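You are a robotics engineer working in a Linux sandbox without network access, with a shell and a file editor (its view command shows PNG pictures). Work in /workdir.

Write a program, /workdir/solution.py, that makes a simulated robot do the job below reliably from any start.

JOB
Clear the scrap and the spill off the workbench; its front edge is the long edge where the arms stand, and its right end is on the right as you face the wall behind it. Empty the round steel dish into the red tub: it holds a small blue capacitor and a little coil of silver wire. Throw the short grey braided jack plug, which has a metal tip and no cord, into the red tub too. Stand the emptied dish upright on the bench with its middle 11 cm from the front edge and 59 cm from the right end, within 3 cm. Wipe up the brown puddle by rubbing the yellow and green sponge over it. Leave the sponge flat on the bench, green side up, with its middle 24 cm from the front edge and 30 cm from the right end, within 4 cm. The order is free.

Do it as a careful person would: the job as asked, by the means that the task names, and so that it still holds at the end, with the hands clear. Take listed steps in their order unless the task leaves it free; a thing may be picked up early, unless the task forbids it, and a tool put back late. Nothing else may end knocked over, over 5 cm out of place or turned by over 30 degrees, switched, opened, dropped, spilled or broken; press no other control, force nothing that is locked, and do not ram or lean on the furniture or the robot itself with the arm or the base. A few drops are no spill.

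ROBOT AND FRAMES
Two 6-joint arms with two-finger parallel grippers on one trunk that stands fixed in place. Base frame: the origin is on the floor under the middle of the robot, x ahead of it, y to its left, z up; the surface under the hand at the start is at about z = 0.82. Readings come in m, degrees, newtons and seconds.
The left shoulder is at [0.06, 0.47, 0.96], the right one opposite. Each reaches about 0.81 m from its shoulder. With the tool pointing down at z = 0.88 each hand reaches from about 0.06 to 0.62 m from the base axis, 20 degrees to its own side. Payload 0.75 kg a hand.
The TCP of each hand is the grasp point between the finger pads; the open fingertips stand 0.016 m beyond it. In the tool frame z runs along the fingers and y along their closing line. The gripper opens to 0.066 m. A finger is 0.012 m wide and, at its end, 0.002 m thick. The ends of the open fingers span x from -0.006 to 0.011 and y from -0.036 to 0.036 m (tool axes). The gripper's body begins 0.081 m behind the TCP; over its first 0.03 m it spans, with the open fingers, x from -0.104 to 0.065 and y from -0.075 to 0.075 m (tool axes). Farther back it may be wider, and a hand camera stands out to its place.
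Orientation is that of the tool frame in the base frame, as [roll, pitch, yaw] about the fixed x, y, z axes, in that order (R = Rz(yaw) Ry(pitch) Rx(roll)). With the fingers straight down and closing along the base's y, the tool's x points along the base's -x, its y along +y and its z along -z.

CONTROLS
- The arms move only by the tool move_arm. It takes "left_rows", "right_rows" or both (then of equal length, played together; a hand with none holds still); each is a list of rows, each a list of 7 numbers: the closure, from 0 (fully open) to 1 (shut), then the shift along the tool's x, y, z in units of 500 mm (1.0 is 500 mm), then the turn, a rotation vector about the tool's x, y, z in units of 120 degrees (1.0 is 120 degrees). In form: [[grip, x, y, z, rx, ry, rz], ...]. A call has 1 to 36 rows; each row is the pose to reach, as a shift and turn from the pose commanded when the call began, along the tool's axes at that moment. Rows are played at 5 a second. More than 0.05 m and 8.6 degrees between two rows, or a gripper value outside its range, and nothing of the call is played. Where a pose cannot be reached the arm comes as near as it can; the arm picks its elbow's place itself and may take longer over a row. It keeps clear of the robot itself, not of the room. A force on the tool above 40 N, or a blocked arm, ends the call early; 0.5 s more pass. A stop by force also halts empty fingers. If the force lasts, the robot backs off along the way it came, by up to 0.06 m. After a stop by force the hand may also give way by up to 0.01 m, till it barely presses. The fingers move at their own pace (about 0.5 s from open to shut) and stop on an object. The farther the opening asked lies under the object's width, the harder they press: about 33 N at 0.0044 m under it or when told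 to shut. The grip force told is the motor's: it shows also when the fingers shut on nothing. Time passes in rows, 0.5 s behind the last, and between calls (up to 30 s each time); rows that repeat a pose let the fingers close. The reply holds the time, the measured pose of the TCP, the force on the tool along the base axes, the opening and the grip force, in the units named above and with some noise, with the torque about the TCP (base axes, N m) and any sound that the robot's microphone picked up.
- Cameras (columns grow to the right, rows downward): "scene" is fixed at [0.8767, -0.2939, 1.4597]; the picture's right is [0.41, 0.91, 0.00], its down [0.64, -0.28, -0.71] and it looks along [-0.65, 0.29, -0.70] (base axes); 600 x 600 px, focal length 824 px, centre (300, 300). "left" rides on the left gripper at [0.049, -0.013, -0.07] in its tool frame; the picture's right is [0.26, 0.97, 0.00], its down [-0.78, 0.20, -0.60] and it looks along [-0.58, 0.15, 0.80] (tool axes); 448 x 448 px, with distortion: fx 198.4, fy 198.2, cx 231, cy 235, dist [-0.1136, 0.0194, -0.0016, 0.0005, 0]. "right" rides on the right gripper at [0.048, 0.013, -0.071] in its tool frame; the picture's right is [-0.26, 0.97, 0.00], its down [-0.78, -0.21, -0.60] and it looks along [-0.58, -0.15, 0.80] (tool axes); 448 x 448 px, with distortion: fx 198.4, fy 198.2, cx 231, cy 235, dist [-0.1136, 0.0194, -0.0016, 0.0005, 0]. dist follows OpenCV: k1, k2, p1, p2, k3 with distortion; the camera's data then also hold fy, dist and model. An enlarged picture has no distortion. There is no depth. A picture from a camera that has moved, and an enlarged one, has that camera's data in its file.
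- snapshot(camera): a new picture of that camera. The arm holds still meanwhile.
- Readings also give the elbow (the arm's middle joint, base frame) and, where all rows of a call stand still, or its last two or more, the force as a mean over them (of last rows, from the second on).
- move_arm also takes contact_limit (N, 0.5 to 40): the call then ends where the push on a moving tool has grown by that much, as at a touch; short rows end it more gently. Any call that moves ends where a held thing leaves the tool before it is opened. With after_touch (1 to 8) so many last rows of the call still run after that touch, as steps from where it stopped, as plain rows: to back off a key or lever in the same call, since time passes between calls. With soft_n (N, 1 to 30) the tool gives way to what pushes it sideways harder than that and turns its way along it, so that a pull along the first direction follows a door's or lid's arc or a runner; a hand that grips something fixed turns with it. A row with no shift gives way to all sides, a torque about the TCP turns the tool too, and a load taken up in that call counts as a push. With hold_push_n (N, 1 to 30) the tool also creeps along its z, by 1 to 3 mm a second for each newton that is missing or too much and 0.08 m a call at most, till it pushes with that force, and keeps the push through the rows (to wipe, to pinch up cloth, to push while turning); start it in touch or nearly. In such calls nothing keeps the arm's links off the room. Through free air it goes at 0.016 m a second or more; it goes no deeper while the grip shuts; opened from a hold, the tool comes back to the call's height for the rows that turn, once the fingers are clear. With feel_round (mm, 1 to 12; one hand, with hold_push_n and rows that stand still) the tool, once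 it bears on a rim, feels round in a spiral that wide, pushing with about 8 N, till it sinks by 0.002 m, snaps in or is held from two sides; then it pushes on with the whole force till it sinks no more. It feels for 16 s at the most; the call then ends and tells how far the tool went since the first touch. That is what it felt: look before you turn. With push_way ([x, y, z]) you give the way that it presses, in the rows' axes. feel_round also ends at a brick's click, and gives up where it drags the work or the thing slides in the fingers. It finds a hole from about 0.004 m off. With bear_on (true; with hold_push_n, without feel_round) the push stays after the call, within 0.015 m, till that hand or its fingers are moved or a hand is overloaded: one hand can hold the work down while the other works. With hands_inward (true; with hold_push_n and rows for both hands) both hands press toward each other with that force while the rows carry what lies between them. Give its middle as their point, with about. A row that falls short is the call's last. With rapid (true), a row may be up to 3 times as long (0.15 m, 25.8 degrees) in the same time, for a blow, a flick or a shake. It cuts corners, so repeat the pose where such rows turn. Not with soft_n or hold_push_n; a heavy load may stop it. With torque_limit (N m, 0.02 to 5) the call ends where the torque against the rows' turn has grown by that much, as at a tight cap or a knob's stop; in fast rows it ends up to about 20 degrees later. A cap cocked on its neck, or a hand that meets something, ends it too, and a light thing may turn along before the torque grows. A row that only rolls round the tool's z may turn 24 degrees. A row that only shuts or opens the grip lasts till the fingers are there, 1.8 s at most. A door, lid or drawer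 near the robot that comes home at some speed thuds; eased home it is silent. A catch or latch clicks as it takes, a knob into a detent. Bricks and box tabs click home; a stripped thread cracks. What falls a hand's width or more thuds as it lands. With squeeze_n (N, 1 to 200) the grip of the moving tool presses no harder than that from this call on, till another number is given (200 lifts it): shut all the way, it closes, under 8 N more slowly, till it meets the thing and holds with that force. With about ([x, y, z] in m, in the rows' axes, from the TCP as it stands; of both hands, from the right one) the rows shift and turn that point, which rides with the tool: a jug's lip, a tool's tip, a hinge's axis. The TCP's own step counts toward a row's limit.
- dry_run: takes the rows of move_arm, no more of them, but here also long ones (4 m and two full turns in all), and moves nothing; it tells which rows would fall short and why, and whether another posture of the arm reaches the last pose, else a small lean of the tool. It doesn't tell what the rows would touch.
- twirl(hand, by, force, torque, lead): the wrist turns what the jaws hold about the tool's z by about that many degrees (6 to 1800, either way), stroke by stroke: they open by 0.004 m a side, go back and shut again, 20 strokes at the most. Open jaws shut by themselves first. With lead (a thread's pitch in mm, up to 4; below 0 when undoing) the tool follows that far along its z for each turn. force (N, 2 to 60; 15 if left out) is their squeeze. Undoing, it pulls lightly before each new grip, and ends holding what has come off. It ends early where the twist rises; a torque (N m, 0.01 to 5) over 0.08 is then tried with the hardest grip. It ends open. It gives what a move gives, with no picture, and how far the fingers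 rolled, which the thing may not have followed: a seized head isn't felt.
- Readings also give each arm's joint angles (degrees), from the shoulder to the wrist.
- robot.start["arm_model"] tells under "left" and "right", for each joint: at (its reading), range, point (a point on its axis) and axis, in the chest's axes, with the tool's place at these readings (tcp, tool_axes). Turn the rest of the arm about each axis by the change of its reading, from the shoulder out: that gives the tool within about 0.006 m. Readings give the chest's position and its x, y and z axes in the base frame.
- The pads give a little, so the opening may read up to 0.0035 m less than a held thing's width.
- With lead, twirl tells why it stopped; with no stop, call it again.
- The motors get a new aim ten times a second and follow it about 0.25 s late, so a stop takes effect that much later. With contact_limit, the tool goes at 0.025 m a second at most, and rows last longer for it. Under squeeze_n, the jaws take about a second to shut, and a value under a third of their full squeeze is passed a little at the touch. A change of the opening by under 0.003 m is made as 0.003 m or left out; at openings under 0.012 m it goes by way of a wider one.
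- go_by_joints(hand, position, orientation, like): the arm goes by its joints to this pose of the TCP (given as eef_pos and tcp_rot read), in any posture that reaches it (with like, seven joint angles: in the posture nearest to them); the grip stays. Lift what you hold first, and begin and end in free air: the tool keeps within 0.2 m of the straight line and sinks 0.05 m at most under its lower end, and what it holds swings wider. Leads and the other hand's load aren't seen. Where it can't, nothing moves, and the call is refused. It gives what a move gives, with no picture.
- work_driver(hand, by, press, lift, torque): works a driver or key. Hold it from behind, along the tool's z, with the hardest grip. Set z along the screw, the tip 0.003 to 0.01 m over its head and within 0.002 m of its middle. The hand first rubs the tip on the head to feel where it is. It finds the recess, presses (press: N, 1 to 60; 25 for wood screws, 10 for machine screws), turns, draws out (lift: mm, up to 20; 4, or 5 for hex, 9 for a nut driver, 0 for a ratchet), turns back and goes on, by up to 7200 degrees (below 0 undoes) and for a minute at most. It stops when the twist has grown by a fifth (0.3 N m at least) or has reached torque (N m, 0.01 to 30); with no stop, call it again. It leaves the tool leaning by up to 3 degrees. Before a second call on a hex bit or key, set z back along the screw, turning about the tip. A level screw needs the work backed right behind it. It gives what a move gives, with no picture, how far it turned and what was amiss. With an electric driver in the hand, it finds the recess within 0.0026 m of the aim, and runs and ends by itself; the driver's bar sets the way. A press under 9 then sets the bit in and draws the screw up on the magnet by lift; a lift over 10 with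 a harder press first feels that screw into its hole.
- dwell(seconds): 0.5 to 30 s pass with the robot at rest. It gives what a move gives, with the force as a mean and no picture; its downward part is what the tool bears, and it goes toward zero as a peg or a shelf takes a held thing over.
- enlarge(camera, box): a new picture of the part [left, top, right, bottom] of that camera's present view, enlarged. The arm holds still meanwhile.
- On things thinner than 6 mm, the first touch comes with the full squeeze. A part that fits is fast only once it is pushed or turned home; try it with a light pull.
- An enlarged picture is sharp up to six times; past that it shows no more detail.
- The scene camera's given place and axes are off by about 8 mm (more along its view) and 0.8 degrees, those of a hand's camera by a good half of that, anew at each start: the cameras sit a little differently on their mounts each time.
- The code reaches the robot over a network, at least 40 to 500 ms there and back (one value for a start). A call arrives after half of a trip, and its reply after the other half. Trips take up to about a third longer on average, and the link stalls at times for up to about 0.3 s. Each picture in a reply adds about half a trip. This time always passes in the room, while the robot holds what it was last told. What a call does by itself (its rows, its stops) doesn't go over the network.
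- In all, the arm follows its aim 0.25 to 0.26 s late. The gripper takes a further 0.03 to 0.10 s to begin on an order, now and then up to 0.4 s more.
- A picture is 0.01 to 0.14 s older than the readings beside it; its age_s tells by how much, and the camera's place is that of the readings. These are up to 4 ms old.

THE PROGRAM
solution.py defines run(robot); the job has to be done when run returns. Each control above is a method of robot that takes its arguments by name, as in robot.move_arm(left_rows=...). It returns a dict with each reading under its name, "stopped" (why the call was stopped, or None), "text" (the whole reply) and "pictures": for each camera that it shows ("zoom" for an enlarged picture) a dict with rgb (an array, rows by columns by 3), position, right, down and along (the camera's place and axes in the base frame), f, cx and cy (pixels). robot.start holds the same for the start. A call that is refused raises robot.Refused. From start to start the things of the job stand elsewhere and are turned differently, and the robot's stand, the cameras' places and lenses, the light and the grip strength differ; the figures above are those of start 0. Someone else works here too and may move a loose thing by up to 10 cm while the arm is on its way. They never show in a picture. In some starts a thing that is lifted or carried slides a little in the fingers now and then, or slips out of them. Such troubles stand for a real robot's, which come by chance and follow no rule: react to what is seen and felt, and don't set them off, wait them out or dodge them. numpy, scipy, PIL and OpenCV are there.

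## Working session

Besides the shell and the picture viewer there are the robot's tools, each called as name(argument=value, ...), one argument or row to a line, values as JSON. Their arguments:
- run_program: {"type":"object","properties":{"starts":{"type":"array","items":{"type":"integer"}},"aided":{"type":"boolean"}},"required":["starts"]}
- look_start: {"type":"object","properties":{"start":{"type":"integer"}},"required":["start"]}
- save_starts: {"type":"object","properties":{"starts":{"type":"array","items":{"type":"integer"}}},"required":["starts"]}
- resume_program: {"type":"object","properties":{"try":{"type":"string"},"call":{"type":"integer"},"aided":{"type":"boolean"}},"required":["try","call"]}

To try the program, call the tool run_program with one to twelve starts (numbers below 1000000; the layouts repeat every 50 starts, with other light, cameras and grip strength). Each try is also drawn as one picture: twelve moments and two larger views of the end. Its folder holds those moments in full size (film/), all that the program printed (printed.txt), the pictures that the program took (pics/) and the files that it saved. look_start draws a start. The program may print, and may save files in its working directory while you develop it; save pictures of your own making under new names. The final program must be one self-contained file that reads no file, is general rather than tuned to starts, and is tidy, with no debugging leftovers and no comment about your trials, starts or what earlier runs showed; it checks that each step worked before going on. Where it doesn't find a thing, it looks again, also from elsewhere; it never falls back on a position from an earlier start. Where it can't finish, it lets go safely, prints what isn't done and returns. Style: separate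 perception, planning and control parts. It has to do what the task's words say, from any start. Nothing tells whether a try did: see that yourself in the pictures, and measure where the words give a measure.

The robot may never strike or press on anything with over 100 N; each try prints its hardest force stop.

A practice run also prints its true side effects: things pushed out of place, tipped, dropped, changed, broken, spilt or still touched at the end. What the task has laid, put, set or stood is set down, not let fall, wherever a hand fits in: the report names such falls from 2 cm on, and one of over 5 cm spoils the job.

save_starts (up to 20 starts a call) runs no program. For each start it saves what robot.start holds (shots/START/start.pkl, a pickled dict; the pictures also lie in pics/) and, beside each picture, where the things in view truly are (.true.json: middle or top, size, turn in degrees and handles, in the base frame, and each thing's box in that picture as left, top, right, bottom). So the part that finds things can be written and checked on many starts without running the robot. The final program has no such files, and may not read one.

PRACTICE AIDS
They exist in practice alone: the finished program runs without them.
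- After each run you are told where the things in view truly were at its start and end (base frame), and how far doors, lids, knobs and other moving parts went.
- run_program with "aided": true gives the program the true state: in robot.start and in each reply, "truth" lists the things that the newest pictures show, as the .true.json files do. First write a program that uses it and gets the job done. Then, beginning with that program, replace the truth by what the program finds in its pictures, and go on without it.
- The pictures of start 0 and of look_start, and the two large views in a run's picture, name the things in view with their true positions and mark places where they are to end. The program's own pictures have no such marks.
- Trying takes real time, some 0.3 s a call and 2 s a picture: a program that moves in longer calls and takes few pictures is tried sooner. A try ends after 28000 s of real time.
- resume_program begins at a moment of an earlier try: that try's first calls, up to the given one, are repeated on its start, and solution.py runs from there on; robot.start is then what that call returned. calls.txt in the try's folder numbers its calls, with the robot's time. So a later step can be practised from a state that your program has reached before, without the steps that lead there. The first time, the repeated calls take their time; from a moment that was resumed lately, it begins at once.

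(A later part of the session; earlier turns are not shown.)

save_starts(
  starts=[320,321,322,323,324,325,326,327,328,329,350,351,352,353,354,355,356,357,358,359],
)

```text
shots/320: start.pkl, pics/000_scene.true.json, pics/000_right.true.json, pics/000_left.true.json
shots/321: start.pkl, pics/000_scene.true.json, pics/000_right.true.json, pics/000_left.true.json
shots/322: start.pkl, pics/000_scene.true.json, pics/000_right.true.json, pics/000_left.true.json
shots/323: start.pkl, pics/000_scene.true.json, pics/000_right.true.json, pics/000_left.true.json
shots/324: start.pkl, pics/000_scene.true.json, pics/000_right.true.json, pics/000_left.true.json
shots/325: start.pkl, pics/000_scene.true.json, pics/000_right.true.json, pics/000_left.true.json
shots/326: start.pkl, pics/000_scene.true.json, pics/000_right.true.json, pics/000_left.true.json
shots/327: start.pkl, pics/000_scene.true.json, pics/000_right.true.json, pics/000_left.true.json
shots/328: start.pkl, pics/000_scene.true.json, pics/000_right.true.json, pics/000_left.true.json
shots/329: start.pkl, pics/000_scene.true.json, pics/000_right.true.json, pics/000_left.true.json
shots/350: start.pkl, pics/000_scene.true.json, pics/000_right.true.json, pics/000_left.true.json
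shots/351: start.pkl, pics/000_scene.true.json, pics/000_right.true.json, pics/000_left.true.json
shots/352: start.pkl, pics/000_scene.true.json, pics/000_right.true.json, pics/000_left.true.json
shots/353: start.pkl, pics/000_scene.true.json, pics/000_right.true.json, pics/000_left.true.json
shots/354: start.pkl, pics/000_scene.true.json, pics/000_right.true.json, pics/000_left.true.json
shots/355: start.pkl, pics/000_scene.true.json, pics/000_right.true.json, pics/000_left.true.json
shots/356: start.pkl, pics/000_scene.true.json, pics/000_right.true.json, pics/000_left.true.json
shots/357: start.pkl, pics/000_scene.true.json, pics/000_right.true.json, pics/000_left.true.json
shots/358: start.pkl, pics/000_scene.true.json, pics/000_right.true.json, pics/000_left.true.json
shots/359: start.pkl, pics/000_scene.true.json, pics/000_right.true.json, pics/000_left.true.json
```

save_starts(
  starts=[360,361,362,363,364,365,366,367,368,369,370,371,372,373,374,375,376,377,378,379],
)

```text
shots/360: start.pkl, pics/000_scene.true.json, pics/000_right.true.json, pics/000_left.true.json
shots/361: start.pkl, pics/000_scene.true.json, pics/000_right.true.json, pics/000_left.true.json
shots/362: start.pkl, pics/000_scene.true.json, pics/000_right.true.json, pics/000_left.true.json
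shots/363: start.pkl, pics/000_scene.true.json, pics/000_right.true.json, pics/000_left.true.json
shots/364: start.pkl, pics/000_scene.true.json, pics/000_right.true.json, pics/000_left.true.json
shots/365: start.pkl, pics/000_scene.true.json, pics/000_right.true.json, pics/000_left.true.json
shots/366: start.pkl, pics/000_scene.true.json, pics/000_right.true.json, pics/000_left.true.json
shots/367: start.pkl, pics/000_scene.true.json, pics/000_right.true.json, pics/000_left.true.json
shots/368: start.pkl, pics/000_scene.true.json, pics/000_right.true.json, pics/000_left.true.json
shots/369: start.pkl, pics/000_scene.true.json, pics/000_right.true.json, pics/000_left.true.json
shots/370: start.pkl, pics/000_scene.true.json, pics/000_right.true.json, pics/000_left.true.json
shots/371: start.pkl, pics/000_scene.true.json, pics/000_right.true.json, pics/000_left.true.json
shots/372: start.pkl, pics/000_scene.true.json, pics/000_right.true.json, pics/000_left.true.json
shots/373: start.pkl, pics/000_scene.true.json, pics/000_right.true.json, pics/000_left.true.json
shots/374: start.pkl, pics/000_scene.true.json, pics/000_right.true.json, pics/000_left.true.json
shots/375: start.pkl, pics/000_scene.true.json, pics/000_right.true.json, pics/000_left.true.json
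shots/376: start.pkl, pics/000_scene.true.json, pics/000_right.true.json, pics/000_left.true.json
shots/377: start.pkl, pics/000_scene.true.json, pics/000_right.true.json, pics/000_left.true.json
shots/378: start.pkl, pics/000_scene.true.json, pics/000_right.true.json, pics/000_left.true.json
shots/379: start.pkl, pics/000_scene.true.json, pics/000_right.true.json, pics/000_left.true.json
```

```bash
cd /workdir; cat dev/build.sh; wc -l src/*.py; ls shots | wc -l; ls runs | tail -5
```

```text
cd /workdir; if [ "$1" = final ]; then cat src/*.py > solution.py; else cat src/*.py dev/rec.py dev/tail.py $1 > solution.py; fi; python -B -c "import solution"; rm -rf __pycache__
  174 src/00_head.py
  366 src/10_see.py
  270 src/15_things.py
  418 src/20_plan.py
  195 src/30_control.py
  458 src/40_job.py
 1881 total
210
024_start164
024_start169
024_start170
024_start172
024_start173
```

```bash
cd /workdir; cat src/00_head.py src/10_see.py
```

```text
"""Clears a workbench with two arms: scrap into the tub, dish and sponge to their places, puddle wiped up.

Perception  matches the grain of the bench top between the cameras. That yields one map of the bench,
            the true pose of a hand from one picture, and the places of the things.
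Planning    chooses hands, grasps and paths that are in reach and clear of the things on the bench.
Control     moves the hands to true poses.
Job         runs the steps and checks each one.

Lengths are in metres and angles in degrees, in the robot's base frame.
"""
import copy
import re
from collections import Counter
from contextlib import suppress
from dataclasses import dataclass, replace
from functools import cached_property
from itertools import product
from typing import NamedTuple

import cv2
import numpy as np
from scipy.ndimage import map_coordinates
from scipy.optimize import least_squares, minimize
from scipy.spatial.transform import Rotation

BENCH_Z = 0.82
HANDS = ("left", "right")

# Goals: distance from the front edge, distance from the right end.
GOALS = {"dish": (0.11, 0.59), "sponge": (0.24, 0.30)}


@dataclass(frozen=True)
class Shape:
    """An upright prism with rounded corners."""
    length: float
    width: float
    corner: float
    height: float

    @property
    def round(self):
        return self.length == 2 * self.corner

    @property
    def hull(self):
        """Points round the foot and the top, in the shape's own frame."""
        spokes = heading(np.arange(15, 360, 30.0))
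        ring = np.sign(spokes) * (np.array([self.length, self.width]) / 2 - self.corner) + self.corner * spokes
        ring = np.r_[ring, (ring + np.roll(ring, 1, axis=0)) / 2]
        return np.concatenate([np.c_[ring, np.full(len(ring), z)] for z in (0, self.height)])


TUB = Shape(0.0895, 0.0895, 0.006, 0.055)
SPONGE = Shape(0.095, 0.065, 0.008, 0.031)
DISH = Shape(0.079, 0.079, 0.0395, 0.029)
PLUG = Shape(0.044, 0.007, 0.003, 0.007)
CAPACITOR = Shape(0.019, 0.0125, 0.002, 0.0125)
COIL = Shape(0.016, 0.016, 0.008, 0.01)

FULL_OPENING = 0.066
FINGERTIP = 0.016  # how far the fingertips stand beyond the TCP
X_AXIS, Y_AXIS, UP = np.eye(3)
FINGERS_DOWN = np.diag([-1.0, 1.0, -1.0])


class Failed(Exception):
    """A step could not be done."""


TROUBLES = (Failed, ValueError, cv2.error)  # a fit can also break down on a poor picture


# ---------------------------------------------------------------- geometry

def turn(axis, degrees):
    """The rotation about an axis; either may be an array of many."""
    vectors = np.asarray(axis, float) * np.asarray(degrees, float)[..., None]
    return Rotation.from_rotvec(vectors.reshape(-1, 3), degrees=True).as_matrix().reshape(vectors.shape + (3,))


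def turn_between(a, b):
    """The rotation vector, in base axes, that takes orientation a to b."""
    return Rotation.from_matrix(b @ a.T).as_rotvec(degrees=True)


def wrapped(degrees):
    return (degrees + 180) % 360 - 180


def heading(degrees):
    return np.stack([np.cos(np.radians(degrees)), np.sin(np.radians(degrees))], -1)


def bearing(vector):
    return np.degrees(np.arctan2(vector[..., 1], vector[..., 0]))


def at_height(xy, height=0.0):
    """The point at this height over the bench."""
    xy = np.asarray(xy, float)[..., :2]
    return np.concatenate([xy, np.full(xy.shape[:-1] + (1,), BENCH_Z + height)], -1)


def distance(a, b):
    return float(np.linalg.norm(np.subtract(a, b)))


@dataclass(frozen=True, eq=False)
class Pose:
    """A position and an orientation, or arrays of many."""
    p: np.ndarray
    R: np.ndarray

    @classmethod
    def stack(cls, poses):
        return cls(np.array([pose.p for pose in poses]), np.array([pose.R for pose in poses]))

    def __getitem__(self, index):
        return Pose(self.p[index], self.R[index])

    def __matmul__(self, other):
        """Chains two poses, or carries points from this frame into its parent."""
        if isinstance(other, Pose):
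            return Pose(self.p + (self.R @ other.p[..., None])[..., 0], self.R @ other.R)
        return (self.p if self.p.ndim == 1 else self.p[..., None, :]) + other @ np.swapaxes(self.R, -1, -2)

    def inverse(self):
        back = np.swapaxes(self.R, -1, -2)
        return Pose(-(back @ self.p[..., None])[..., 0], back)

    def raised(self, height):
        return self.shifted(height * UP)

    def shifted(self, shift):
        return Pose(self.p + shift, self.R)

    def nudged(self, change):
        """Shifted by the first three numbers and turned by the last three (radians)."""
        return Pose(self.p + change[:3], Rotation.from_rotvec(change[3:]).as_matrix() @ self.R)

    def toward(self, other, share):
        return Pose(self.p + share * (other.p - self.p), turn(turn_between(self.R, other.R), share) @ self.R)


@dataclass(frozen=True, eq=False)
class Thing:
    """A thing that rests on the bench; yaw is the heading of its length."""
    shape: Shape
    xy: np.ndarray
    yaw: float = 0.0

    @property
    def pose(self):
        return Pose(at_height(self.xy), turn(UP, self.yaw))

    @property
    def hull(self):
        return self.pose @ self.shape.hull

    def turned_like(self, other):
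        """The same thing, its yaw given as near to the other's as its symmetry allows."""
        if self.shape.round:
            return replace(self, yaw=other.yaw)
        folds = 4 if self.shape.length == self.shape.width else 2
        return replace(self, yaw=other.yaw + wrapped(folds * (self.yaw - other.yaw)) / folds)

    def outside(self, points):
        """The signed distance of points from the footprint."""
        s = self.shape
        local = np.abs((np.asarray(points)[..., :2] - self.xy) @ heading(np.array([self.yaw, self.yaw + 90])).T)
        over = local - [s.length / 2 - s.corner, s.width / 2 - s.corner]
        return np.linalg.norm(np.maximum(over, 0), axis=-1) + np.minimum(over.max(-1), 0) - s.corner


# ---------------------------------------------------------------- perception: pictures

# Hue range and least chroma, relative to the colour of the bench.
COLOURS = {"red": (-20, 23, 0.22), "brown": (27, 74, 0.16), "yellow to green": (73, 172, 0.24),
           "green": (128, 172, 0.24), "blue": (212, 275, 0.20)}
WORK_AREA = (np.array([0.17, -0.45]), np.array([0.68, 0.50]))


def blur(image, sigma):
    return cv2.GaussianBlur(np.asarray(image, np.float32), (0, 0), sigma)


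def masked_blur(image, mask, sigma):
    return blur(image * mask, sigma) / (blur(mask, sigma) + 1e-4)


def grown(mask, radius):
    """The mask dilated, or eroded for a negative radius."""
    kernel = cv2.getStructuringElement(cv2.MORPH_ELLIPSE, (2 * abs(radius) + 1,) * 2)
    return (cv2.dilate if radius > 0 else cv2.erode)(mask.astype(np.uint8), kernel) > 0


def blobs(mask, least):
    """The connected parts of at least so many cells, the largest first."""
    count, labels, stats, _ = cv2.connectedComponentsWithStats(mask.astype(np.uint8))
    areas = stats[:, cv2.CC_STAT_AREA]
    return [labels == k for k in sorted(range(1, count), key=lambda k: -areas[k]) if areas[k] >= least]


def filled(mask):
    """The convex hull of a mask."""
    hull = cv2.convexHull(np.argwhere(mask)[:, ::-1].astype(np.int32))
    return cv2.fillConvexPoly(np.zeros(mask.shape, np.uint8), hull, 1) > 0


def sample(image, uv):
    return map_coordinates(np.asarray(image, np.float32), np.moveaxis(uv[..., ::-1], -1, 0), order=1, mode="nearest")


class Grid:
    """Square cells on the bench; rows run along x and columns along y."""

    def __init__(self, low, high, step=0.001):
        self.step = step
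        self.low = np.round(np.asarray(low, float) / step) * step
        self.shape = tuple(np.maximum(np.round((np.asarray(high) - self.low) / step).astype(int), 2))

    @classmethod
    def around(cls, xy, radius, step=0.001):
        return cls(np.asarray(xy[:2]) - radius, np.asarray(xy[:2]) + radius, step)

    def place(self, cell):
        return self.low + np.asarray(cell) * self.step

    def cell(self, xy):
        return (np.asarray(xy)[..., :2] - self.low) / self.step

    def points(self, height=0.0):
        return at_height(self.place(np.moveaxis(np.indices(self.shape), 0, -1)), height)


class View:
    """A picture with its camera's pose. Colours are given relative to tint, the colour of the bench."""

    def __init__(self, picture, tint=None):
        self.rgb = np.asarray(picture["rgb"])
        axes = np.array([picture["right"], picture["down"], picture["along"]], float).T
        self.pose = Pose(np.array(picture["position"], float), Rotation.from_matrix(axes).as_matrix())
        self.focal = np.array([picture["f"], picture.get("fy", picture["f"])], float)
        self.centre = np.array([picture["cx"], picture["cy"]], float) - 0.5
        self.distortion = np.array(picture.get("dist", np.zeros(5)), float)
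        self.fingers = np.zeros(self.rgb.shape[:2], bool)
        self.tint = self._bench_colour() if tint is None else tint

    def _bench_colour(self):
        uv = np.moveaxis(np.indices(self.rgb.shape[:2])[::-1, 3::6, 3::6], 0, -1).reshape(-1, 2)
        xy = self.on_plane(uv)[:, :2]
        colours = self.rgb[uv[:, 1], uv[:, 0]].astype(float) + 4
        pale = (colours.mean(1) > 62) & (colours.min(1) > 0.55 * colours.max(1))
        on_bench = pale & np.all((xy > (0.28, -0.4)) & (xy < (0.6, 0.45)), axis=1)
        return np.median(colours[on_bench if on_bench.sum() > 60 else slice(None)], axis=0)

    def at(self, pose):
        view = copy.copy(self)
        view.pose = pose
        return view

    def hidden_by(self, *hulls):
        """The same view, in which what each set of points encloses counts as covered."""
        view, mask = copy.copy(self), np.zeros(self.fingers.shape, np.uint8)
        for hull in hulls:
            if np.all((hull - self.pose.p) @ self.pose.R[:, 2] > 0):
                cv2.fillConvexPoly(mask, cv2.convexHull(np.round(self.project(hull)).astype(np.int32)), 1)
        view.fingers = self.fingers | grown(mask, 4)
        return view

    def project(self, points):
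        q = (np.asarray(points) - self.pose.p) @ self.pose.R
        x, y = np.clip(np.moveaxis(q[..., :2] / np.maximum(q[..., 2:], 1e-4), -1, 0), -5, 5)
        k1, k2, p1, p2, k3 = self.distortion
        r = x * x + y * y
        radial = 1 + r * (k1 + r * (k2 + r * k3))
        bent = [x * radial + 2 * p1 * x * y + p2 * (r + 2 * x * x), y * radial + p1 * (r + 2 * y * y) + 2 * p2 * x * y]
        return np.stack(bent, -1) * self.focal + self.centre

    def on_plane(self, uv, height=0.0):
        """Where the rays through these pixels meet the level plane at this height over the bench."""
        bent = ((np.asarray(uv, float) - self.centre) / self.focal).reshape(-1, 1, 2)
        steps = (cv2.TERM_CRITERIA_COUNT, 20, 0)
        flat = cv2.undistortPointsIter(bent, np.eye(3), self.distortion, None, None, steps).reshape(-1, 2)
        rays = np.c_[flat, np.ones(len(flat))] @ self.pose.R.T
        return self.pose.p + rays * ((BENCH_Z + height - self.pose.p[2]) / np.minimum(rays[:, 2:], -1e-3))

    def shows(self, uv):
        inside = np.all((uv > 1) & (uv < np.array(self.fingers.shape[::-1]) - 2), axis=-1)
        return inside & (sample(self.fingers, uv) < 0.01)

    def plan(self, grid, height, *images):
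        """Which cells of a level plane are in view, then each image as seen from above on that plane."""
        uv = self.project(grid.points(height)).astype(np.float32)
        middle = self.on_plane(np.array(self.fingers.shape[::-1]) / 2, height)[0]
        sigma = max(0.4 * grid.step / self.pixel_size(middle), 0.1)
        warped = [cv2.remap(blur(image, sigma), uv, None, cv2.INTER_LINEAR, borderMode=cv2.BORDER_REPLICATE)
                  for image in images]
        return self.shows(uv), *warped

    def pixel_size(self, points):
        """About how much of the bench one pixel covers at these points."""
        ray = np.asarray(points) - self.pose.p
        far = np.linalg.norm(ray, axis=-1)
        off_axis = np.maximum(ray @ self.pose.R[:, 2] / far, 0.05)
        return far / self.focal[0] * off_axis / np.sqrt(np.maximum(-ray[..., 2] / far, 0.01))

    @cached_property
    def light(self):
        return np.log((self.rgb.mean(-1, dtype=np.float32) + 4) / np.float32(self.tint.mean()))

    @cached_property
    def _hue_chroma(self):
        logs = np.log((blur(self.rgb, 0.7) + 4) / self.tint.astype(np.float32))
        a, b = logs[..., 0] - logs[..., 1], logs[..., 1] - logs[..., 2]
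        return (np.degrees(np.arctan2(b, a)) + 60) % 360 - 60, np.hypot(a, b)

    @property
    def chroma(self):
        return self._hue_chroma[1]

    @property
    def black(self):
        """Where the robot itself, or another black thing, may hide something."""
        return self.fingers | ((self.light < -0.7) & (self.chroma < 0.22))

    def colour(self, name):
        low, high, least = COLOURS[name]
        hue, chroma = self._hue_chroma
        return (hue > low) & (hue < high) & (chroma > least) & (self.light > -2.2) & ~self.fingers


# ---------------------------------------------------------------- perception: the bench and the cameras

def grain(view, grid):
    """The speckle of the bare bench at unit contrast, and the cells in which it shows."""
    seen, light, chroma = view.plan(grid, 0.0, view.light, view.chroma)
    smooth = blur(light, 2.0)
    other = ~seen | (blur(chroma, 1.5) > 0.15) | (smooth < -0.8) | (np.abs(smooth - blur(light, 5.0)) > 0.06)
    bare = ~grown(other, 3) & (view.pixel_size(grid.points()) < 0.003)
    speckle = (blur(light, 1.0) - masked_blur(light, bare, 4.0)) * bare
    contrast = np.sqrt(masked_blur(speckle ** 2, bare, 10))
    bare &= contrast > 0.003
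    return np.clip(speckle / (contrast + 1e-4), -2.5, 2.5) * bare, bare


class BenchMap:
    """The grain of the bench top, against which a picture's true camera pose is found."""
    PATCH = 16

    def __init__(self, view):
        self.grid = Grid((0.02, -0.80), (0.86, 0.70))
        self.grain, self.known = grain(view, self.grid)

    def add(self, view):
        speckle, bare = grain(view, self.grid)
        new = bare & ~self.known
        self.grain[new] = speckle[new]
        self.known |= new

    def _matches(self, view, search):
        """Middles of patches where the view puts them, and where the map has them."""
        half, reach = self.PATCH, self.PATCH + search
        span, margin = min(0.42, 2.2 * (view.pose.p[2] - BENCH_Z)), (search + 2) * self.grid.step
        grid = Grid(np.maximum(view.pose.p[:2] - span, self.grid.low + margin),
                    np.minimum(view.pose.p[:2] + span, self.grid.place(self.grid.shape) - margin))
        speckle, bare = grain(view, grid)
        top, left = np.round(self.grid.cell(grid.low)).astype(int)
        known = self.known[top:top + bare.shape[0], left:left + bare.shape[1]]
        size = (2 * half + 1,) * 2
        usable = (cv2.blur(bare.astype(np.float32), size) > 0.65) & (cv2.blur(known.astype(np.float32), size) > 0.5)
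        usable[:half] = usable[-half - 1:] = usable[:, :half] = usable[:, -half - 1:] = False
        stride = max(7, int(np.sqrt(usable.sum() / 70)))
        pairs = []
        for r, c in np.argwhere(usable[::stride, ::stride]) * stride:
            area = self.grain[top + r - reach:top + r + reach + 1, left + c - reach:left + c + reach + 1]
            patch = speckle[r - half:r + half + 1, c - half:c + half + 1]
            score = cv2.matchTemplate(area, patch, cv2.TM_CCORR) / patch.size
            i, j = np.unravel_index(score.argmax(), score.shape)
            if score[i, j] > 0.25 and 0 < i < 2 * search and 0 < j < 2 * search:
                sides = np.array([[score[i - 1, j], score[i + 1, j]], [score[i, j - 1], score[i, j + 1]]])
                peak = (i, j) + (sides[:, 0] - sides[:, 1]) / (2 * sides.sum(1) - 4 * score[i, j] - 1e-9)
                pairs.append([grid.place((r, c)), grid.place((r, c) + peak - search)])
        return np.array(pairs).reshape(-1, 2, 2).transpose(1, 0, 2)

    def locate(self, guess, search=70):
        """The view at its true pose with its ties to the map (points, pixels), or None."""
        view = guess
        for cells, tolerance in ((search, 0.003), (10, 0.0015), (4, 0.001)):
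            seen, mapped = self._matches(view, cells)
            if len(seen) < 10:
                return None
            fitting = cv2.findHomography(seen, mapped, cv2.RANSAC, tolerance, maxIters=4000)[1]
            if fitting is None or fitting.sum() < (10 if cells == search else 20):
                return None
            fitting = fitting.ravel() > 0
            points, pixels = at_height(mapped[fitting]), view.project(at_height(seen[fitting]))

            def misfit(change):
                pixel_errors = guess.at(guess.pose.nudged(change)).project(points) - pixels
                return np.r_[pixel_errors.ravel() / 0.5, change[:3] / 0.015, change[3:] / 0.08]

            change = least_squares(misfit, np.zeros(6), x_scale=[0.01] * 3 + [0.05] * 3, loss="soft_l1").x
            if np.linalg.norm(change[:3]) > 0.09 or np.linalg.norm(change[3:]) > 0.22:
                return None
            view = guess.at(guess.pose.nudged(change))
        view.ties = points, pixels
        return view


def adjust_scene_camera(scene, hand_views):
    """The scene camera's pose that agrees best with the hands' pictures and the arms' readings.

    hand_views holds, for each picture, the view as read, the TCP as read and the view located on the scene's map.
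    """
    in_scene = [scene.project(located.ties[0]) for _, _, located in hand_views]

    def misfit(changes):
        changes = changes.reshape(-1, 6)
        camera = scene.at(scene.pose.nudged(changes[0]))
        errors = [changes[0, :3] @ scene.pose.R / (0.006, 0.006, 0.012), changes[0, 3:] / 0.01]
        for (read, tcp, located), uv, change in zip(hand_views, in_scene, changes[1:]):
            pose = located.pose.nudged(change)
            errors += [(located.at(pose).project(camera.on_plane(uv)) - located.ties[1]).ravel() / 0.3,
                       (pose @ (read.pose.inverse() @ tcp) - tcp) / (0.008, 0.008, 0.005),
                       turn_between(read.pose.R, pose.R) / 4]
        return np.concatenate(errors)

    count = len(hand_views) + 1
    fit = least_squares(misfit, np.zeros(6 * count), x_scale=0.01, loss="soft_l1", max_nfev=25)
    return scene.pose.nudged(fit.x[:6])


@dataclass(frozen=True, eq=False)
class BenchEdges:
    """The bench's front right corner, the way into the bench and the way along it."""
    corner: np.ndarray
    inward: np.ndarray
    leftward: np.ndarray

    def place(self, from_front, from_right):
        return self.corner + from_front * self.inward + from_right * self.leftward

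    def measure(self, xy):
        """How far a place is from the front edge and from the right end."""
        return (xy - self.corner) @ self.inward, (xy - self.corner) @ self.leftward


def find_edges(views):
    """The bench's front and right edges, or None unless both show.

    The top is where located views agree on the grain; near its border, an edge is a straight step in all of them.
    """
    grid = Grid((0.08, -0.80), (0.70, 0.40))
    grains, bares = zip(*(grain(view, grid) for view in views))
    witnesses = np.sum(bares, axis=0)
    pairs = np.maximum(witnesses * (witnesses - 1), 1)
    agreement = (np.sum(grains, axis=0) ** 2 - np.sum(np.square(grains), axis=0)) / pairs
    top = np.any(blobs(grown(grown(blur(agreement, 4) > 0.22, -4), 4), 1500), axis=0)
    if top.sum() < 20000:
        return None
    row = np.argmax(top.sum(1) > 0.3 * top.sum(1).max())
    column = np.argmax(top[row:row + 250].sum(0) > 50)
    rough = grid.place((row, column))
    steps, shown = np.zeros((2, *grid.shape)), np.zeros(grid.shape)
    for view in views:
        seen, light = view.plan(grid, 0.0, view.light)
        seen = grown(seen & (view.pixel_size(grid.points()) < 0.0035), -6)
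        shown += seen
        for axis, sigmas in enumerate(((6, 1.3), (1.3, 6))):
            slope = np.gradient(cv2.GaussianBlur(light, (0, 0), sigmas[0], sigmaY=sigmas[1]), axis=axis)
            steps[axis] += seen * np.abs(slope) / (np.abs(slope) + 0.02)

    def best_line(axis, start, length, yaws):
        """The strength, yaw and offset of the best line near the one that runs from start."""
        lines = []
        for yaw in yaws:
            normal, along = heading(yaw + 90 * np.array([axis, 1 - axis]))
            offsets = (start + length / 2 * np.eye(2)[1 - axis]) @ normal + np.arange(-0.024, 0.015, 0.0005)
            points = offsets[:, None, None] * normal + (start @ along + np.arange(0.01, length, 0.004))[:, None] * along
            step, count = (sample(image, grid.cell(points)[..., ::-1]).mean(1) for image in (steps[axis], shown))
            strength = step / np.maximum(count, 1)
            lines.append((strength.max() - np.median(strength), yaw, offsets[strength.argmax()]))
        return max(lines)

    front_strength, yaw, front = best_line(0, rough, 0.75, np.arange(-4, 4.1, 0.1))
    end_strength, _, end = best_line(1, rough, 0.2, [yaw])
    if min(front_strength, end_strength) < 0.15:
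        return None
    inward, leftward = heading(yaw), heading(yaw + 90)
    return BenchEdges(front * inward + end * leftward, inward, leftward)


def finger_edges(opening, side):
    """Three edges of a finger's outline in the tool frame, as (from, to): lower edge, tip and outer ridge."""
    low, high = (np.array([x, side * opening / 2, FINGERTIP - 0.001]) for x in (-0.0042, 0.0054))
    outer = high + (0, side * 0.0019, 0)
    return [(low + 0.03 * np.array([-0.357, side * 0.102, -1]), low), (low, high),
            (outer, outer + 0.018 * np.array([0.2, side * 0.456, -1]))]


def calibrate_mount(view, mount, opening):
    """The camera's true pose in the tool frame, from the fingers' outline against the bench; None if it is unclear."""
    shares = np.linspace(0.1, 0.9, 9)[:, None]
    edges = [(a + shares * (b - a), side) for side in (-1, 1) for a, b in finger_edges(opening, side)]
    points = np.concatenate([edge for edge, _ in edges])
    outward = []
    for edge, side in edges:
        first, last = view.at(mount).project(edge[[0, -1]])
        outward += [side * np.array([last[1] - first[1], first[0] - last[0]]) / distance(first, last)] * len(edge)
    outward = np.array(outward)

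    def contrast(shifts, light, gap):
        uv = view.at(mount).project(points - np.reshape(shifts, (-1, 1, 3)))
        return np.clip(sample(light, uv + gap * outward) - sample(light, uv - gap * outward), -0.3, 1.0).mean(1)

    brightness = np.exp(view.light)
    shifts = np.moveaxis(np.mgrid[-12:13, -12:13, -12:13:2], 0, -1).reshape(-1, 3) * 0.001
    rough = shifts[contrast(shifts, blur(brightness, 1.2), 2.0).argmax()]
    sharp = blur(brightness, 0.6)
    fit = minimize(lambda shift: -contrast(shift, sharp, 1.0)[0], rough, method="Nelder-Mead",
                   options={"initial_simplex": rough + 0.001 * np.eye(4, 3), "xatol": 2e-5, "fatol": 1e-5})
    return mount.shifted(fit.x) if contrast(fit.x, sharp, 3.0)[0] > 0.35 else None


def finger_mask(view, mount, opening):
    """The pixels of a hand camera's view that its own fingers cover."""
    mask = np.zeros(view.rgb.shape[:2], np.uint8)
    for side in (-1, 1):
        (lower, low), _, (outer, ridge) = finger_edges(opening, side)
        root = [low + 2.6 * (lower - low), outer + 3.6 * (ridge - outer)]
        outline = np.concatenate([np.linspace(a, b, 12) for a, b in ((root[0], low), (outer, root[1]))])
        uv = view.at(mount).project(outline)
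        far = uv[[-1, 0]] + [[side * 900, 500], [0, 900]]
        cv2.fillPoly(mask, [np.round(np.r_[uv, far]).astype(np.int32)], 1)
    dark = [part for part in blobs(grown(view.black, -2), 400) if (part & (mask > 0)).any()]
    near = grown(mask, int(0.22 * view.focal[0])) if dark else False
    return grown((mask > 0) | (np.any(dark, axis=0) & near), 3)
```

```bash
cd /workdir; cat src/15_things.py
```

```text
# ---------------------------------------------------------------- perception: the things

def search_grid(near, radius, step=0.001):
    return Grid(*WORK_AREA, step) if near is None else Grid.around(near, radius, step)


def long_way(xy, view):
    """The heading of a lying rod that covers these places in a view: the way in which they seem to spread most."""
    sight = at_height(xy.mean(0)) - view.pose.p
    foreshortening = np.eye(2) - np.outer(sight[:2], sight[:2]) / (sight @ sight)
    spreads, ways = np.linalg.eig(np.cov(xy.T) @ foreshortening)
    return bearing(ways[:, spreads.real.argmax()].real)


def likeliest(ranked, near, radius):
    """The things of the pairs (doubt, thing) that lie within the radius, the least doubtful first."""
    things = [thing for _, thing in sorted(ranked, key=lambda pair: pair[0])]
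    return [thing for thing in things if near is None or distance(thing.xy, near) < radius]


def beyond_outline(view, thing, points):
    """How far points on the plane of a thing's top lie outside the thing's outline."""
    shape, eye = thing.shape, view.pose.p
    angles = np.arange(0, 360, 1.5)
    normals = heading(thing.yaw + angles)
    halves = np.array([shape.length, shape.width]) / 2 - shape.corner
    top = normals @ thing.xy + np.abs(heading(angles)) @ halves + shape.corner
    shrink = (eye[2] - BENCH_Z - shape.height) / (eye[2] - BENCH_Z - 0.0015)
    foot = normals @ eye[:2] + shrink * (top - normals @ eye[:2])
    return (points[:, :2] @ normals.T - np.maximum(top, foot)).max(1)


def find_prisms(view, shape, body, top, near, radius):
    """The prisms whose outline fits a blob of the mask body and whose top shows the mask top, the best first."""
    grid = search_grid(near, radius + 0.11)
    seen, body, top, black = view.plan(grid, shape.height, body, top, view.black)
    open_view = grown(seen & ~grown(grown(black > 0.5, -6), 8), -1)
    ranked = []
    for blob in blobs(grown(grown(seen & (blur(body, 0.8) > 0.5), 3), -3), 0.3e6 * shape.length * shape.width)[:4]:
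        contours = cv2.findContours(blob.astype(np.uint8), cv2.RETR_EXTERNAL, cv2.CHAIN_APPROX_NONE)[0]
        cells = max(contours, key=len)[::2, 0, ::-1]
        points = grid.place(cells[open_view[tuple(cells.T)]])
        if len(points) < 40:
            continue
        middle = grid.place(np.argwhere(blob).mean(0))
        sharpness = max(0.001, view.pixel_size(at_height(middle)))

        def misfit(x):
            return np.r_[beyond_outline(view, Thing(shape, x[:2], x[2]), points) - x[3], 2 * x[3]]

        lean = (middle - view.pose.p[:2]) * shape.height / (view.pose.p[2] - BENCH_Z - shape.height)
        fits = [least_squares(misfit, [*(middle + lean / 2), yaw, 0], x_scale=[0.001, 0.001, 1, 0.001], loss="cauchy",
                              f_scale=1.5 * sharpness, max_nfev=25, bounds=([-9, -9, -900, -0.003], [9, 9, 900, 0.003]))
                for yaw in range(0, 90 if shape.length == shape.width else 180, 22)]
        fit = min(fits, key=lambda fit: fit.cost)
        thing = Thing(shape, fit.x[:2], fit.x[2] % 180)
        on_outline = np.abs(fit.fun) < 0.0008 + sharpness
        face = (thing.outside(grid.points()) < -0.003) & open_view
        score = on_outline.sum() * 2 * grid.step / (shape.length + shape.width)
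        if face.sum() > 500 and top[face].mean() > 0.88 and on_outline.mean() > 0.6 and score > 0.6:
            ranked.append((-score, thing))
    return likeliest(ranked, near, radius)


def find_tubs(view, near=None, radius=0.15):
    red = view.colour("red")
    return find_prisms(view, TUB, red, red | view.black, near, radius)


def find_sponges(view, near=None, radius=0.15):
    """Sponges that lie green side up."""
    return find_prisms(view, SPONGE, view.colour("yellow to green"), view.colour("green"), near, radius)


def rim_strength(view, light, dish_poses):
    """For each pose of the dish's foot, how sharp an edge runs along its rim, and the share of the rim in view."""
    spokes = np.c_[heading(np.arange(0, 360, 4.0)), np.zeros(90)]
    rings = np.array([spokes * (DISH.corner + gap) + DISH.height * UP for gap in (-0.0013, 0, 0.0013)])
    uv = view.project(np.array([pose @ rings for pose in dish_poses]))
    inner, middle, outer = np.moveaxis(sample(light, uv), 1, 0)
    shown = view.shows(uv[:, 1])
    edge = np.tanh((np.abs(inner - middle) + np.abs(outer - middle)) / 0.5) * shown
    return edge.sum(1) / np.maximum(shown.sum(1), 30), shown.mean(1)


def find_dishes(view, near=None, radius=0.15):
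    """The likeliest upright dish, if any, by its round rim about a smooth, colourless inside."""
    grid = search_grid(near, radius + 0.05)
    seen, light, chroma, black = view.plan(grid, DISH.height, view.light, view.chroma, view.black)
    usable = grown(seen, -2)
    dx, dy = np.gradient(blur(light, 0.9))
    slope = (dx + 1j * dy) ** 2
    edge = slope / (np.abs(slope) + 0.03 ** 2) * usable
    size = int(DISH.corner / grid.step) + 4
    offsets = np.add.outer(np.arange(-size, size + 1), 1j * np.arange(-size, size + 1))
    ring = np.exp(-0.5 * ((np.abs(offsets) - DISH.corner / grid.step) / 1.2) ** 2)
    radial = ring / ring.sum() * np.exp(2j * np.angle(offsets))
    inside = np.abs(offsets) < DISH.corner / grid.step - 3

    def gather(image, kernel):
        return cv2.filter2D(np.float32(image), -1, np.float32(kernel), borderType=cv2.BORDER_CONSTANT)

    shown = gather(usable, ring / ring.sum())
    score = (gather(edge.real, radial.real) + gather(edge.imag, radial.imag)) / np.maximum(shown, 0.6)
    unlike_steel = gather(usable & ((chroma > 0.2) | (black > 0.5)), inside / inside.sum())
    gleam = gather(usable & (blur(light, 1.5) > 0.15), inside / inside.sum()) / np.maximum(shown, 0.4)
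    score *= (unlike_steel < 0.3) & (gleam > 0.07) & (gleam < 0.8) & (shown > 0.4)
    if near is not None:
        score *= np.linalg.norm(grid.points()[..., :2] - near, axis=-1) < radius
    if score.max() < 0.27:
        return []
    xy = grid.place(np.unravel_index(score.argmax(), score.shape))
    trials = xy + np.moveaxis(np.mgrid[-6:7, -6:7], 0, -1).reshape(-1, 2) * 0.0003
    strength = rim_strength(view, view.light, [Thing(DISH, trial).pose for trial in trials])[0]
    return [Thing(DISH, trials[strength.argmax()])]


# How a dish that is held by its wall usually gives way, and how much that varies: a shift (outward, along
# the wall, upward) and a turn about these axes.
USUAL_SAG = np.array([0, 0, -0.001, 0, -9, 0])
SAG_SPREAD = np.array([0.0015, 0.0001, 0.004, 9, 8, 5])


def sagged(grip, sag=USUAL_SAG):
    """The tool's pose in the dish's frame once the dish has given way about the pinched part of its wall."""
    wall = Pose(np.r_[DISH.corner * heading(bearing(grip.p)), 0.022], turn(UP, bearing(grip.p)))
    return wall @ Pose(sag[..., :3], turn(sag[..., 3:], 1.0)).inverse() @ wall.inverse() @ grip


def find_sag(view, tool, grip, last):
    """How the dish that was taken with this grip has given way, by its rim; the last sag if no rim shows."""
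    down, right = np.gradient(blur(view.light, 0.7))
    slope = (right + 1j * down) ** 2
    edge = slope / (np.abs(slope) + 0.06 ** 2) * ~view.fingers
    rim = np.c_[DISH.corner * heading(np.arange(0, 360, 4.0)), np.full(90, DISH.height)]
    random = np.random.default_rng(0)
    sags = last + SAG_SPREAD * random.normal(size=(3000, 6)) * random.uniform(0.2, 1.8, (3000, 1))
    for sigma, scatter in ((3, 0.35), (2, 0.25), (1.5, 0.15), (1, 0.1), (0.7, 0.05), (0.7, 0)):
        dishes = tool @ sagged(grip, sags).inverse()
        uv = view.project(dishes @ rim)
        tangent = (np.roll(uv, 1, -2) - np.roll(uv, -1, -2)) @ (1, 1j)
        along = sample(blur(edge.real, sigma), uv) + 1j * sample(blur(edge.imag, sigma), uv)
        over_rim = ((view.pose.p - dishes.p) * dishes.R[..., 2]).sum(-1) - DISH.height
        score = -(along * np.conj(tangent / np.abs(tangent)) ** 2).real.mean(-1) * np.clip(over_rim / 0.01, 0, 1)
        score = score * (1 + sigma / 4) - 0.012 * (((sags - last) / SAG_SPREAD) ** 2).sum(1)
        best = sags[np.argsort(-score)[:60]]
        sags = np.r_[best, np.repeat(best, 16, axis=0) + scatter * SAG_SPREAD * random.normal(size=(960, 6))]
    return best[0] if score.max() > 0.22 else last


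def strays(view, grid, height):
    """Small things that lie alone on the bench, as (Thing with its measured size, contrast, gleam, chroma)."""
    seen, light, chroma, black = view.plan(grid, height, view.light, view.chroma, view.black)
    per_mm = 0.001 / grid.step
    large = blobs(grown((chroma > 0.2) | (black > 0.5), -int(2 * per_mm)), 350 * per_mm ** 2)
    usable = seen & ~grown(np.any(large, axis=0), int(4 * per_mm)) if large else seen
    ground = masked_blur(light, usable, 5 * per_mm)
    detail = blur(np.abs(blur(light, 0.7 * per_mm) - blur(light, 2 * per_mm)), 3 * per_mm)
    speckled = detail > 0.5 * np.median(detail[usable]) if usable.any() else usable
    for _ in range(2):
        oddness = np.sqrt(blur((blur(light, 0.5 * per_mm) - ground) ** 2 * usable, 1.3 * per_mm))
        usual = np.median(oddness[usable]) if usable.any() else 1.0
        odd = usable & (oddness > 0.045 + 1.7 * usual)
        ground = masked_blur(light, usable & ~grown(odd, int(per_mm)), 6 * per_mm)
    found = []
    for blob in blobs(grown(grown(odd, int(2 * per_mm)), -int(2 * per_mm)), 50 * per_mm ** 2):
        cells = np.argwhere(blob)
        if len(cells) > 1100 * per_mm ** 2:
            continue
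        points = grid.place(cells)
        weights = np.minimum(oddness[blob], 0.3)
        axes = np.linalg.eigh(np.cov(points.T, aweights=weights))[1].T[::-1]
        low, high = np.percentile(points @ axes.T, [1, 99], axis=0)
        middle = [(low[0] + high[0]) / 2, np.average(points @ axes[1], weights=weights)] @ axes
        thing = Thing(Shape(*(high - low), 0.0, 2 * height), middle, bearing(axes[0]))
        margin = 12 * int(per_mm)
        window = tuple(slice(max(a - margin, 0), b + margin) for a, b in zip(cells.min(0), cells.max(0)))
        around = grown(blob[window], 7 * int(per_mm)) & ~grown(blob[window], 2 * int(per_mm))
        if (usable & ~odd & speckled & (np.abs(ground) < 0.55))[window][around].mean() > 0.72:
            gleam = np.percentile((light - ground)[blob], 90)
            found.append((thing, oddness[blob].mean(), gleam, np.median(chroma[blob])))
    return found


def find_plugs(view, near=None, radius=0.15):
    """Grey things of the plug's size that lie alone on the bench, the likeliest first.

    Blur and shadow add to the width, a slanting view adds some of the height, and from afar the tip may not show.
    """
    fine = near is not None and view.pixel_size(at_height(near)) < 0.0008
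    grid = search_grid(near, radius + 0.04, 0.0005 if fine else 0.001)
    ranked = []
    for thing, contrast, _, chroma in strays(view, grid, PLUG.height / 2):
        sight = thing.pose.R.T @ (view.pose.p - thing.pose.p)
        length, width = (thing.shape.length, thing.shape.width) - 0.005 * np.abs(sight[:2] / sight[2])
        shortest = max(0.042 - 14 * view.pixel_size(thing.pose.p), 0.024)
        if shortest < length < 0.053 and 0.008 < width < min(length / 1.9, 0.024) and contrast > 0.14 and chroma < 0.13:
            ranked.append((np.hypot(length - 0.045, width - 0.013), Thing(PLUG, thing.xy, thing.yaw)))
    return likeliest(ranked, near, radius)


def find_capacitors(view, near=None, radius=0.15, floor=0.0):
    """Blue things of the capacitor's size that lie at this height over the bench."""
    grid = search_grid(near, radius + 0.02)
    seen, blue = view.plan(grid, floor + CAPACITOR.height / 2, view.colour("blue"))
    ranked = []
    for blob in blobs(grown(grown(seen & (blue > 0.5), 2), -2), 70):
        points = grid.place(np.argwhere(blob))
        if len(points) < 700:
            ranked.append((abs(len(points) - 250), Thing(CAPACITOR, points.mean(0), long_way(points, view))))
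    return likeliest(ranked, near, radius)


def find_coils(view, near=None, radius=0.15):
    """Gleaming, colourless things of the coil's size that lie alone on the bench, the brightest first."""
    ranked = []
    for thing, contrast, gleam, chroma in strays(view, search_grid(near, radius + 0.03), COIL.height / 2):
        if 0.018 < thing.shape.length < 0.034 and 0.01 < thing.shape.width < 0.025:
            if contrast > 0.18 and gleam > 0.28 and chroma < 0.09:
                ranked.append((-gleam, Thing(COIL, thing.xy)))
    return likeliest(ranked, near, radius)


def find_puddles(view):
    """Wide, dark brown patches, the largest first; each as the places that it covers, one a square millimetre."""
    grid = Grid(*WORK_AREA)
    seen, brown, light = view.plan(grid, 0.0, view.colour("brown") & (view.light < -0.15), view.light)
    brown = grown(seen & (brown > 0.5), -1)
    dark = [filled(blob) for blob in blobs(grown(grown(brown, 6), -5), 700) if np.median(light[blob & brown]) < -0.55]
    return sorted((grid.place(np.argwhere(patch)) for patch in dark if grown(patch, -14).any()), key=len, reverse=True)


def find_stains(view, near):
    """The wet places round a point, one for each square millimetre, and the share of the bench there that is in sight.

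    Where the liquid glares, only a thin rim is brown, so each patch is filled in.
    """
    grid = Grid.around(near, 0.09, 0.0005)
    seen, brown, black = view.plan(grid, 0.0, view.colour("brown") & (view.light < -0.1), view.black)
    brown, wet = grown(seen, -8) & (brown > 0.5), np.zeros(grid.shape, bool)
    for blob in blobs(grown(brown, 4), 200):
        wet |= filled(blob & brown)
    inner = np.linalg.norm(grid.points()[..., :2] - near, axis=-1) < 0.06
    return grid.place(2 * np.argwhere(wet[::2, ::2])), np.mean((wet | (seen & (black < 0.5)))[inner])


def tub_contents(view, tub):
    """The scrap that a close view from above shows in the tub. The coil is the grey that the others don't explain."""
    grid = Grid.around(tub.xy, 0.075, 0.0005)
    points, cells_a_mm2 = grid.points(0.006), 4
    seen, chroma, blue = view.plan(grid, 0.006, view.chroma, view.colour("blue"))
    eye = view.pose.p
    opening = tub.outside(eye + (points - eye) * (eye[2] - BENCH_Z - TUB.height) / (eye[2] - points[..., 2:])) < -0.005
    inside = opening & grown(seen, -3)
    if inside.sum() < opening.sum() / 3:
        return set()
    grey, blue = inside & (chroma < 0.55 * np.median(chroma[inside])), inside & (blue > 0.5)
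    solid = grown(grown(grown(grey & ~grown(blue, 6), 1), -6), 5)
    contents = set()
    for name, mask, least, length, width in (("capacitor", blue, 50, 0.056, 0.018), ("plug", solid, 135, 0.068, 0.011)):
        for blob in blobs(mask, least * cells_a_mm2)[:1]:
            contents.add(name)
            xy = points[blob][:, :2]
            with_pins = Thing(Shape(length, width, 0, 0), xy.mean(0), long_way(xy, view)).outside(points) < 0
            grey &= ~with_pins | (solid & ~blob)
    may_be_plug = "plug" not in contents and inside.sum() <= 0.95 * opening.sum()
    if np.sum(blobs(grey, 3 * cells_a_mm2)) > 14 * cells_a_mm2 and not may_be_plug:
        contents.add("coil")
    return contents
```

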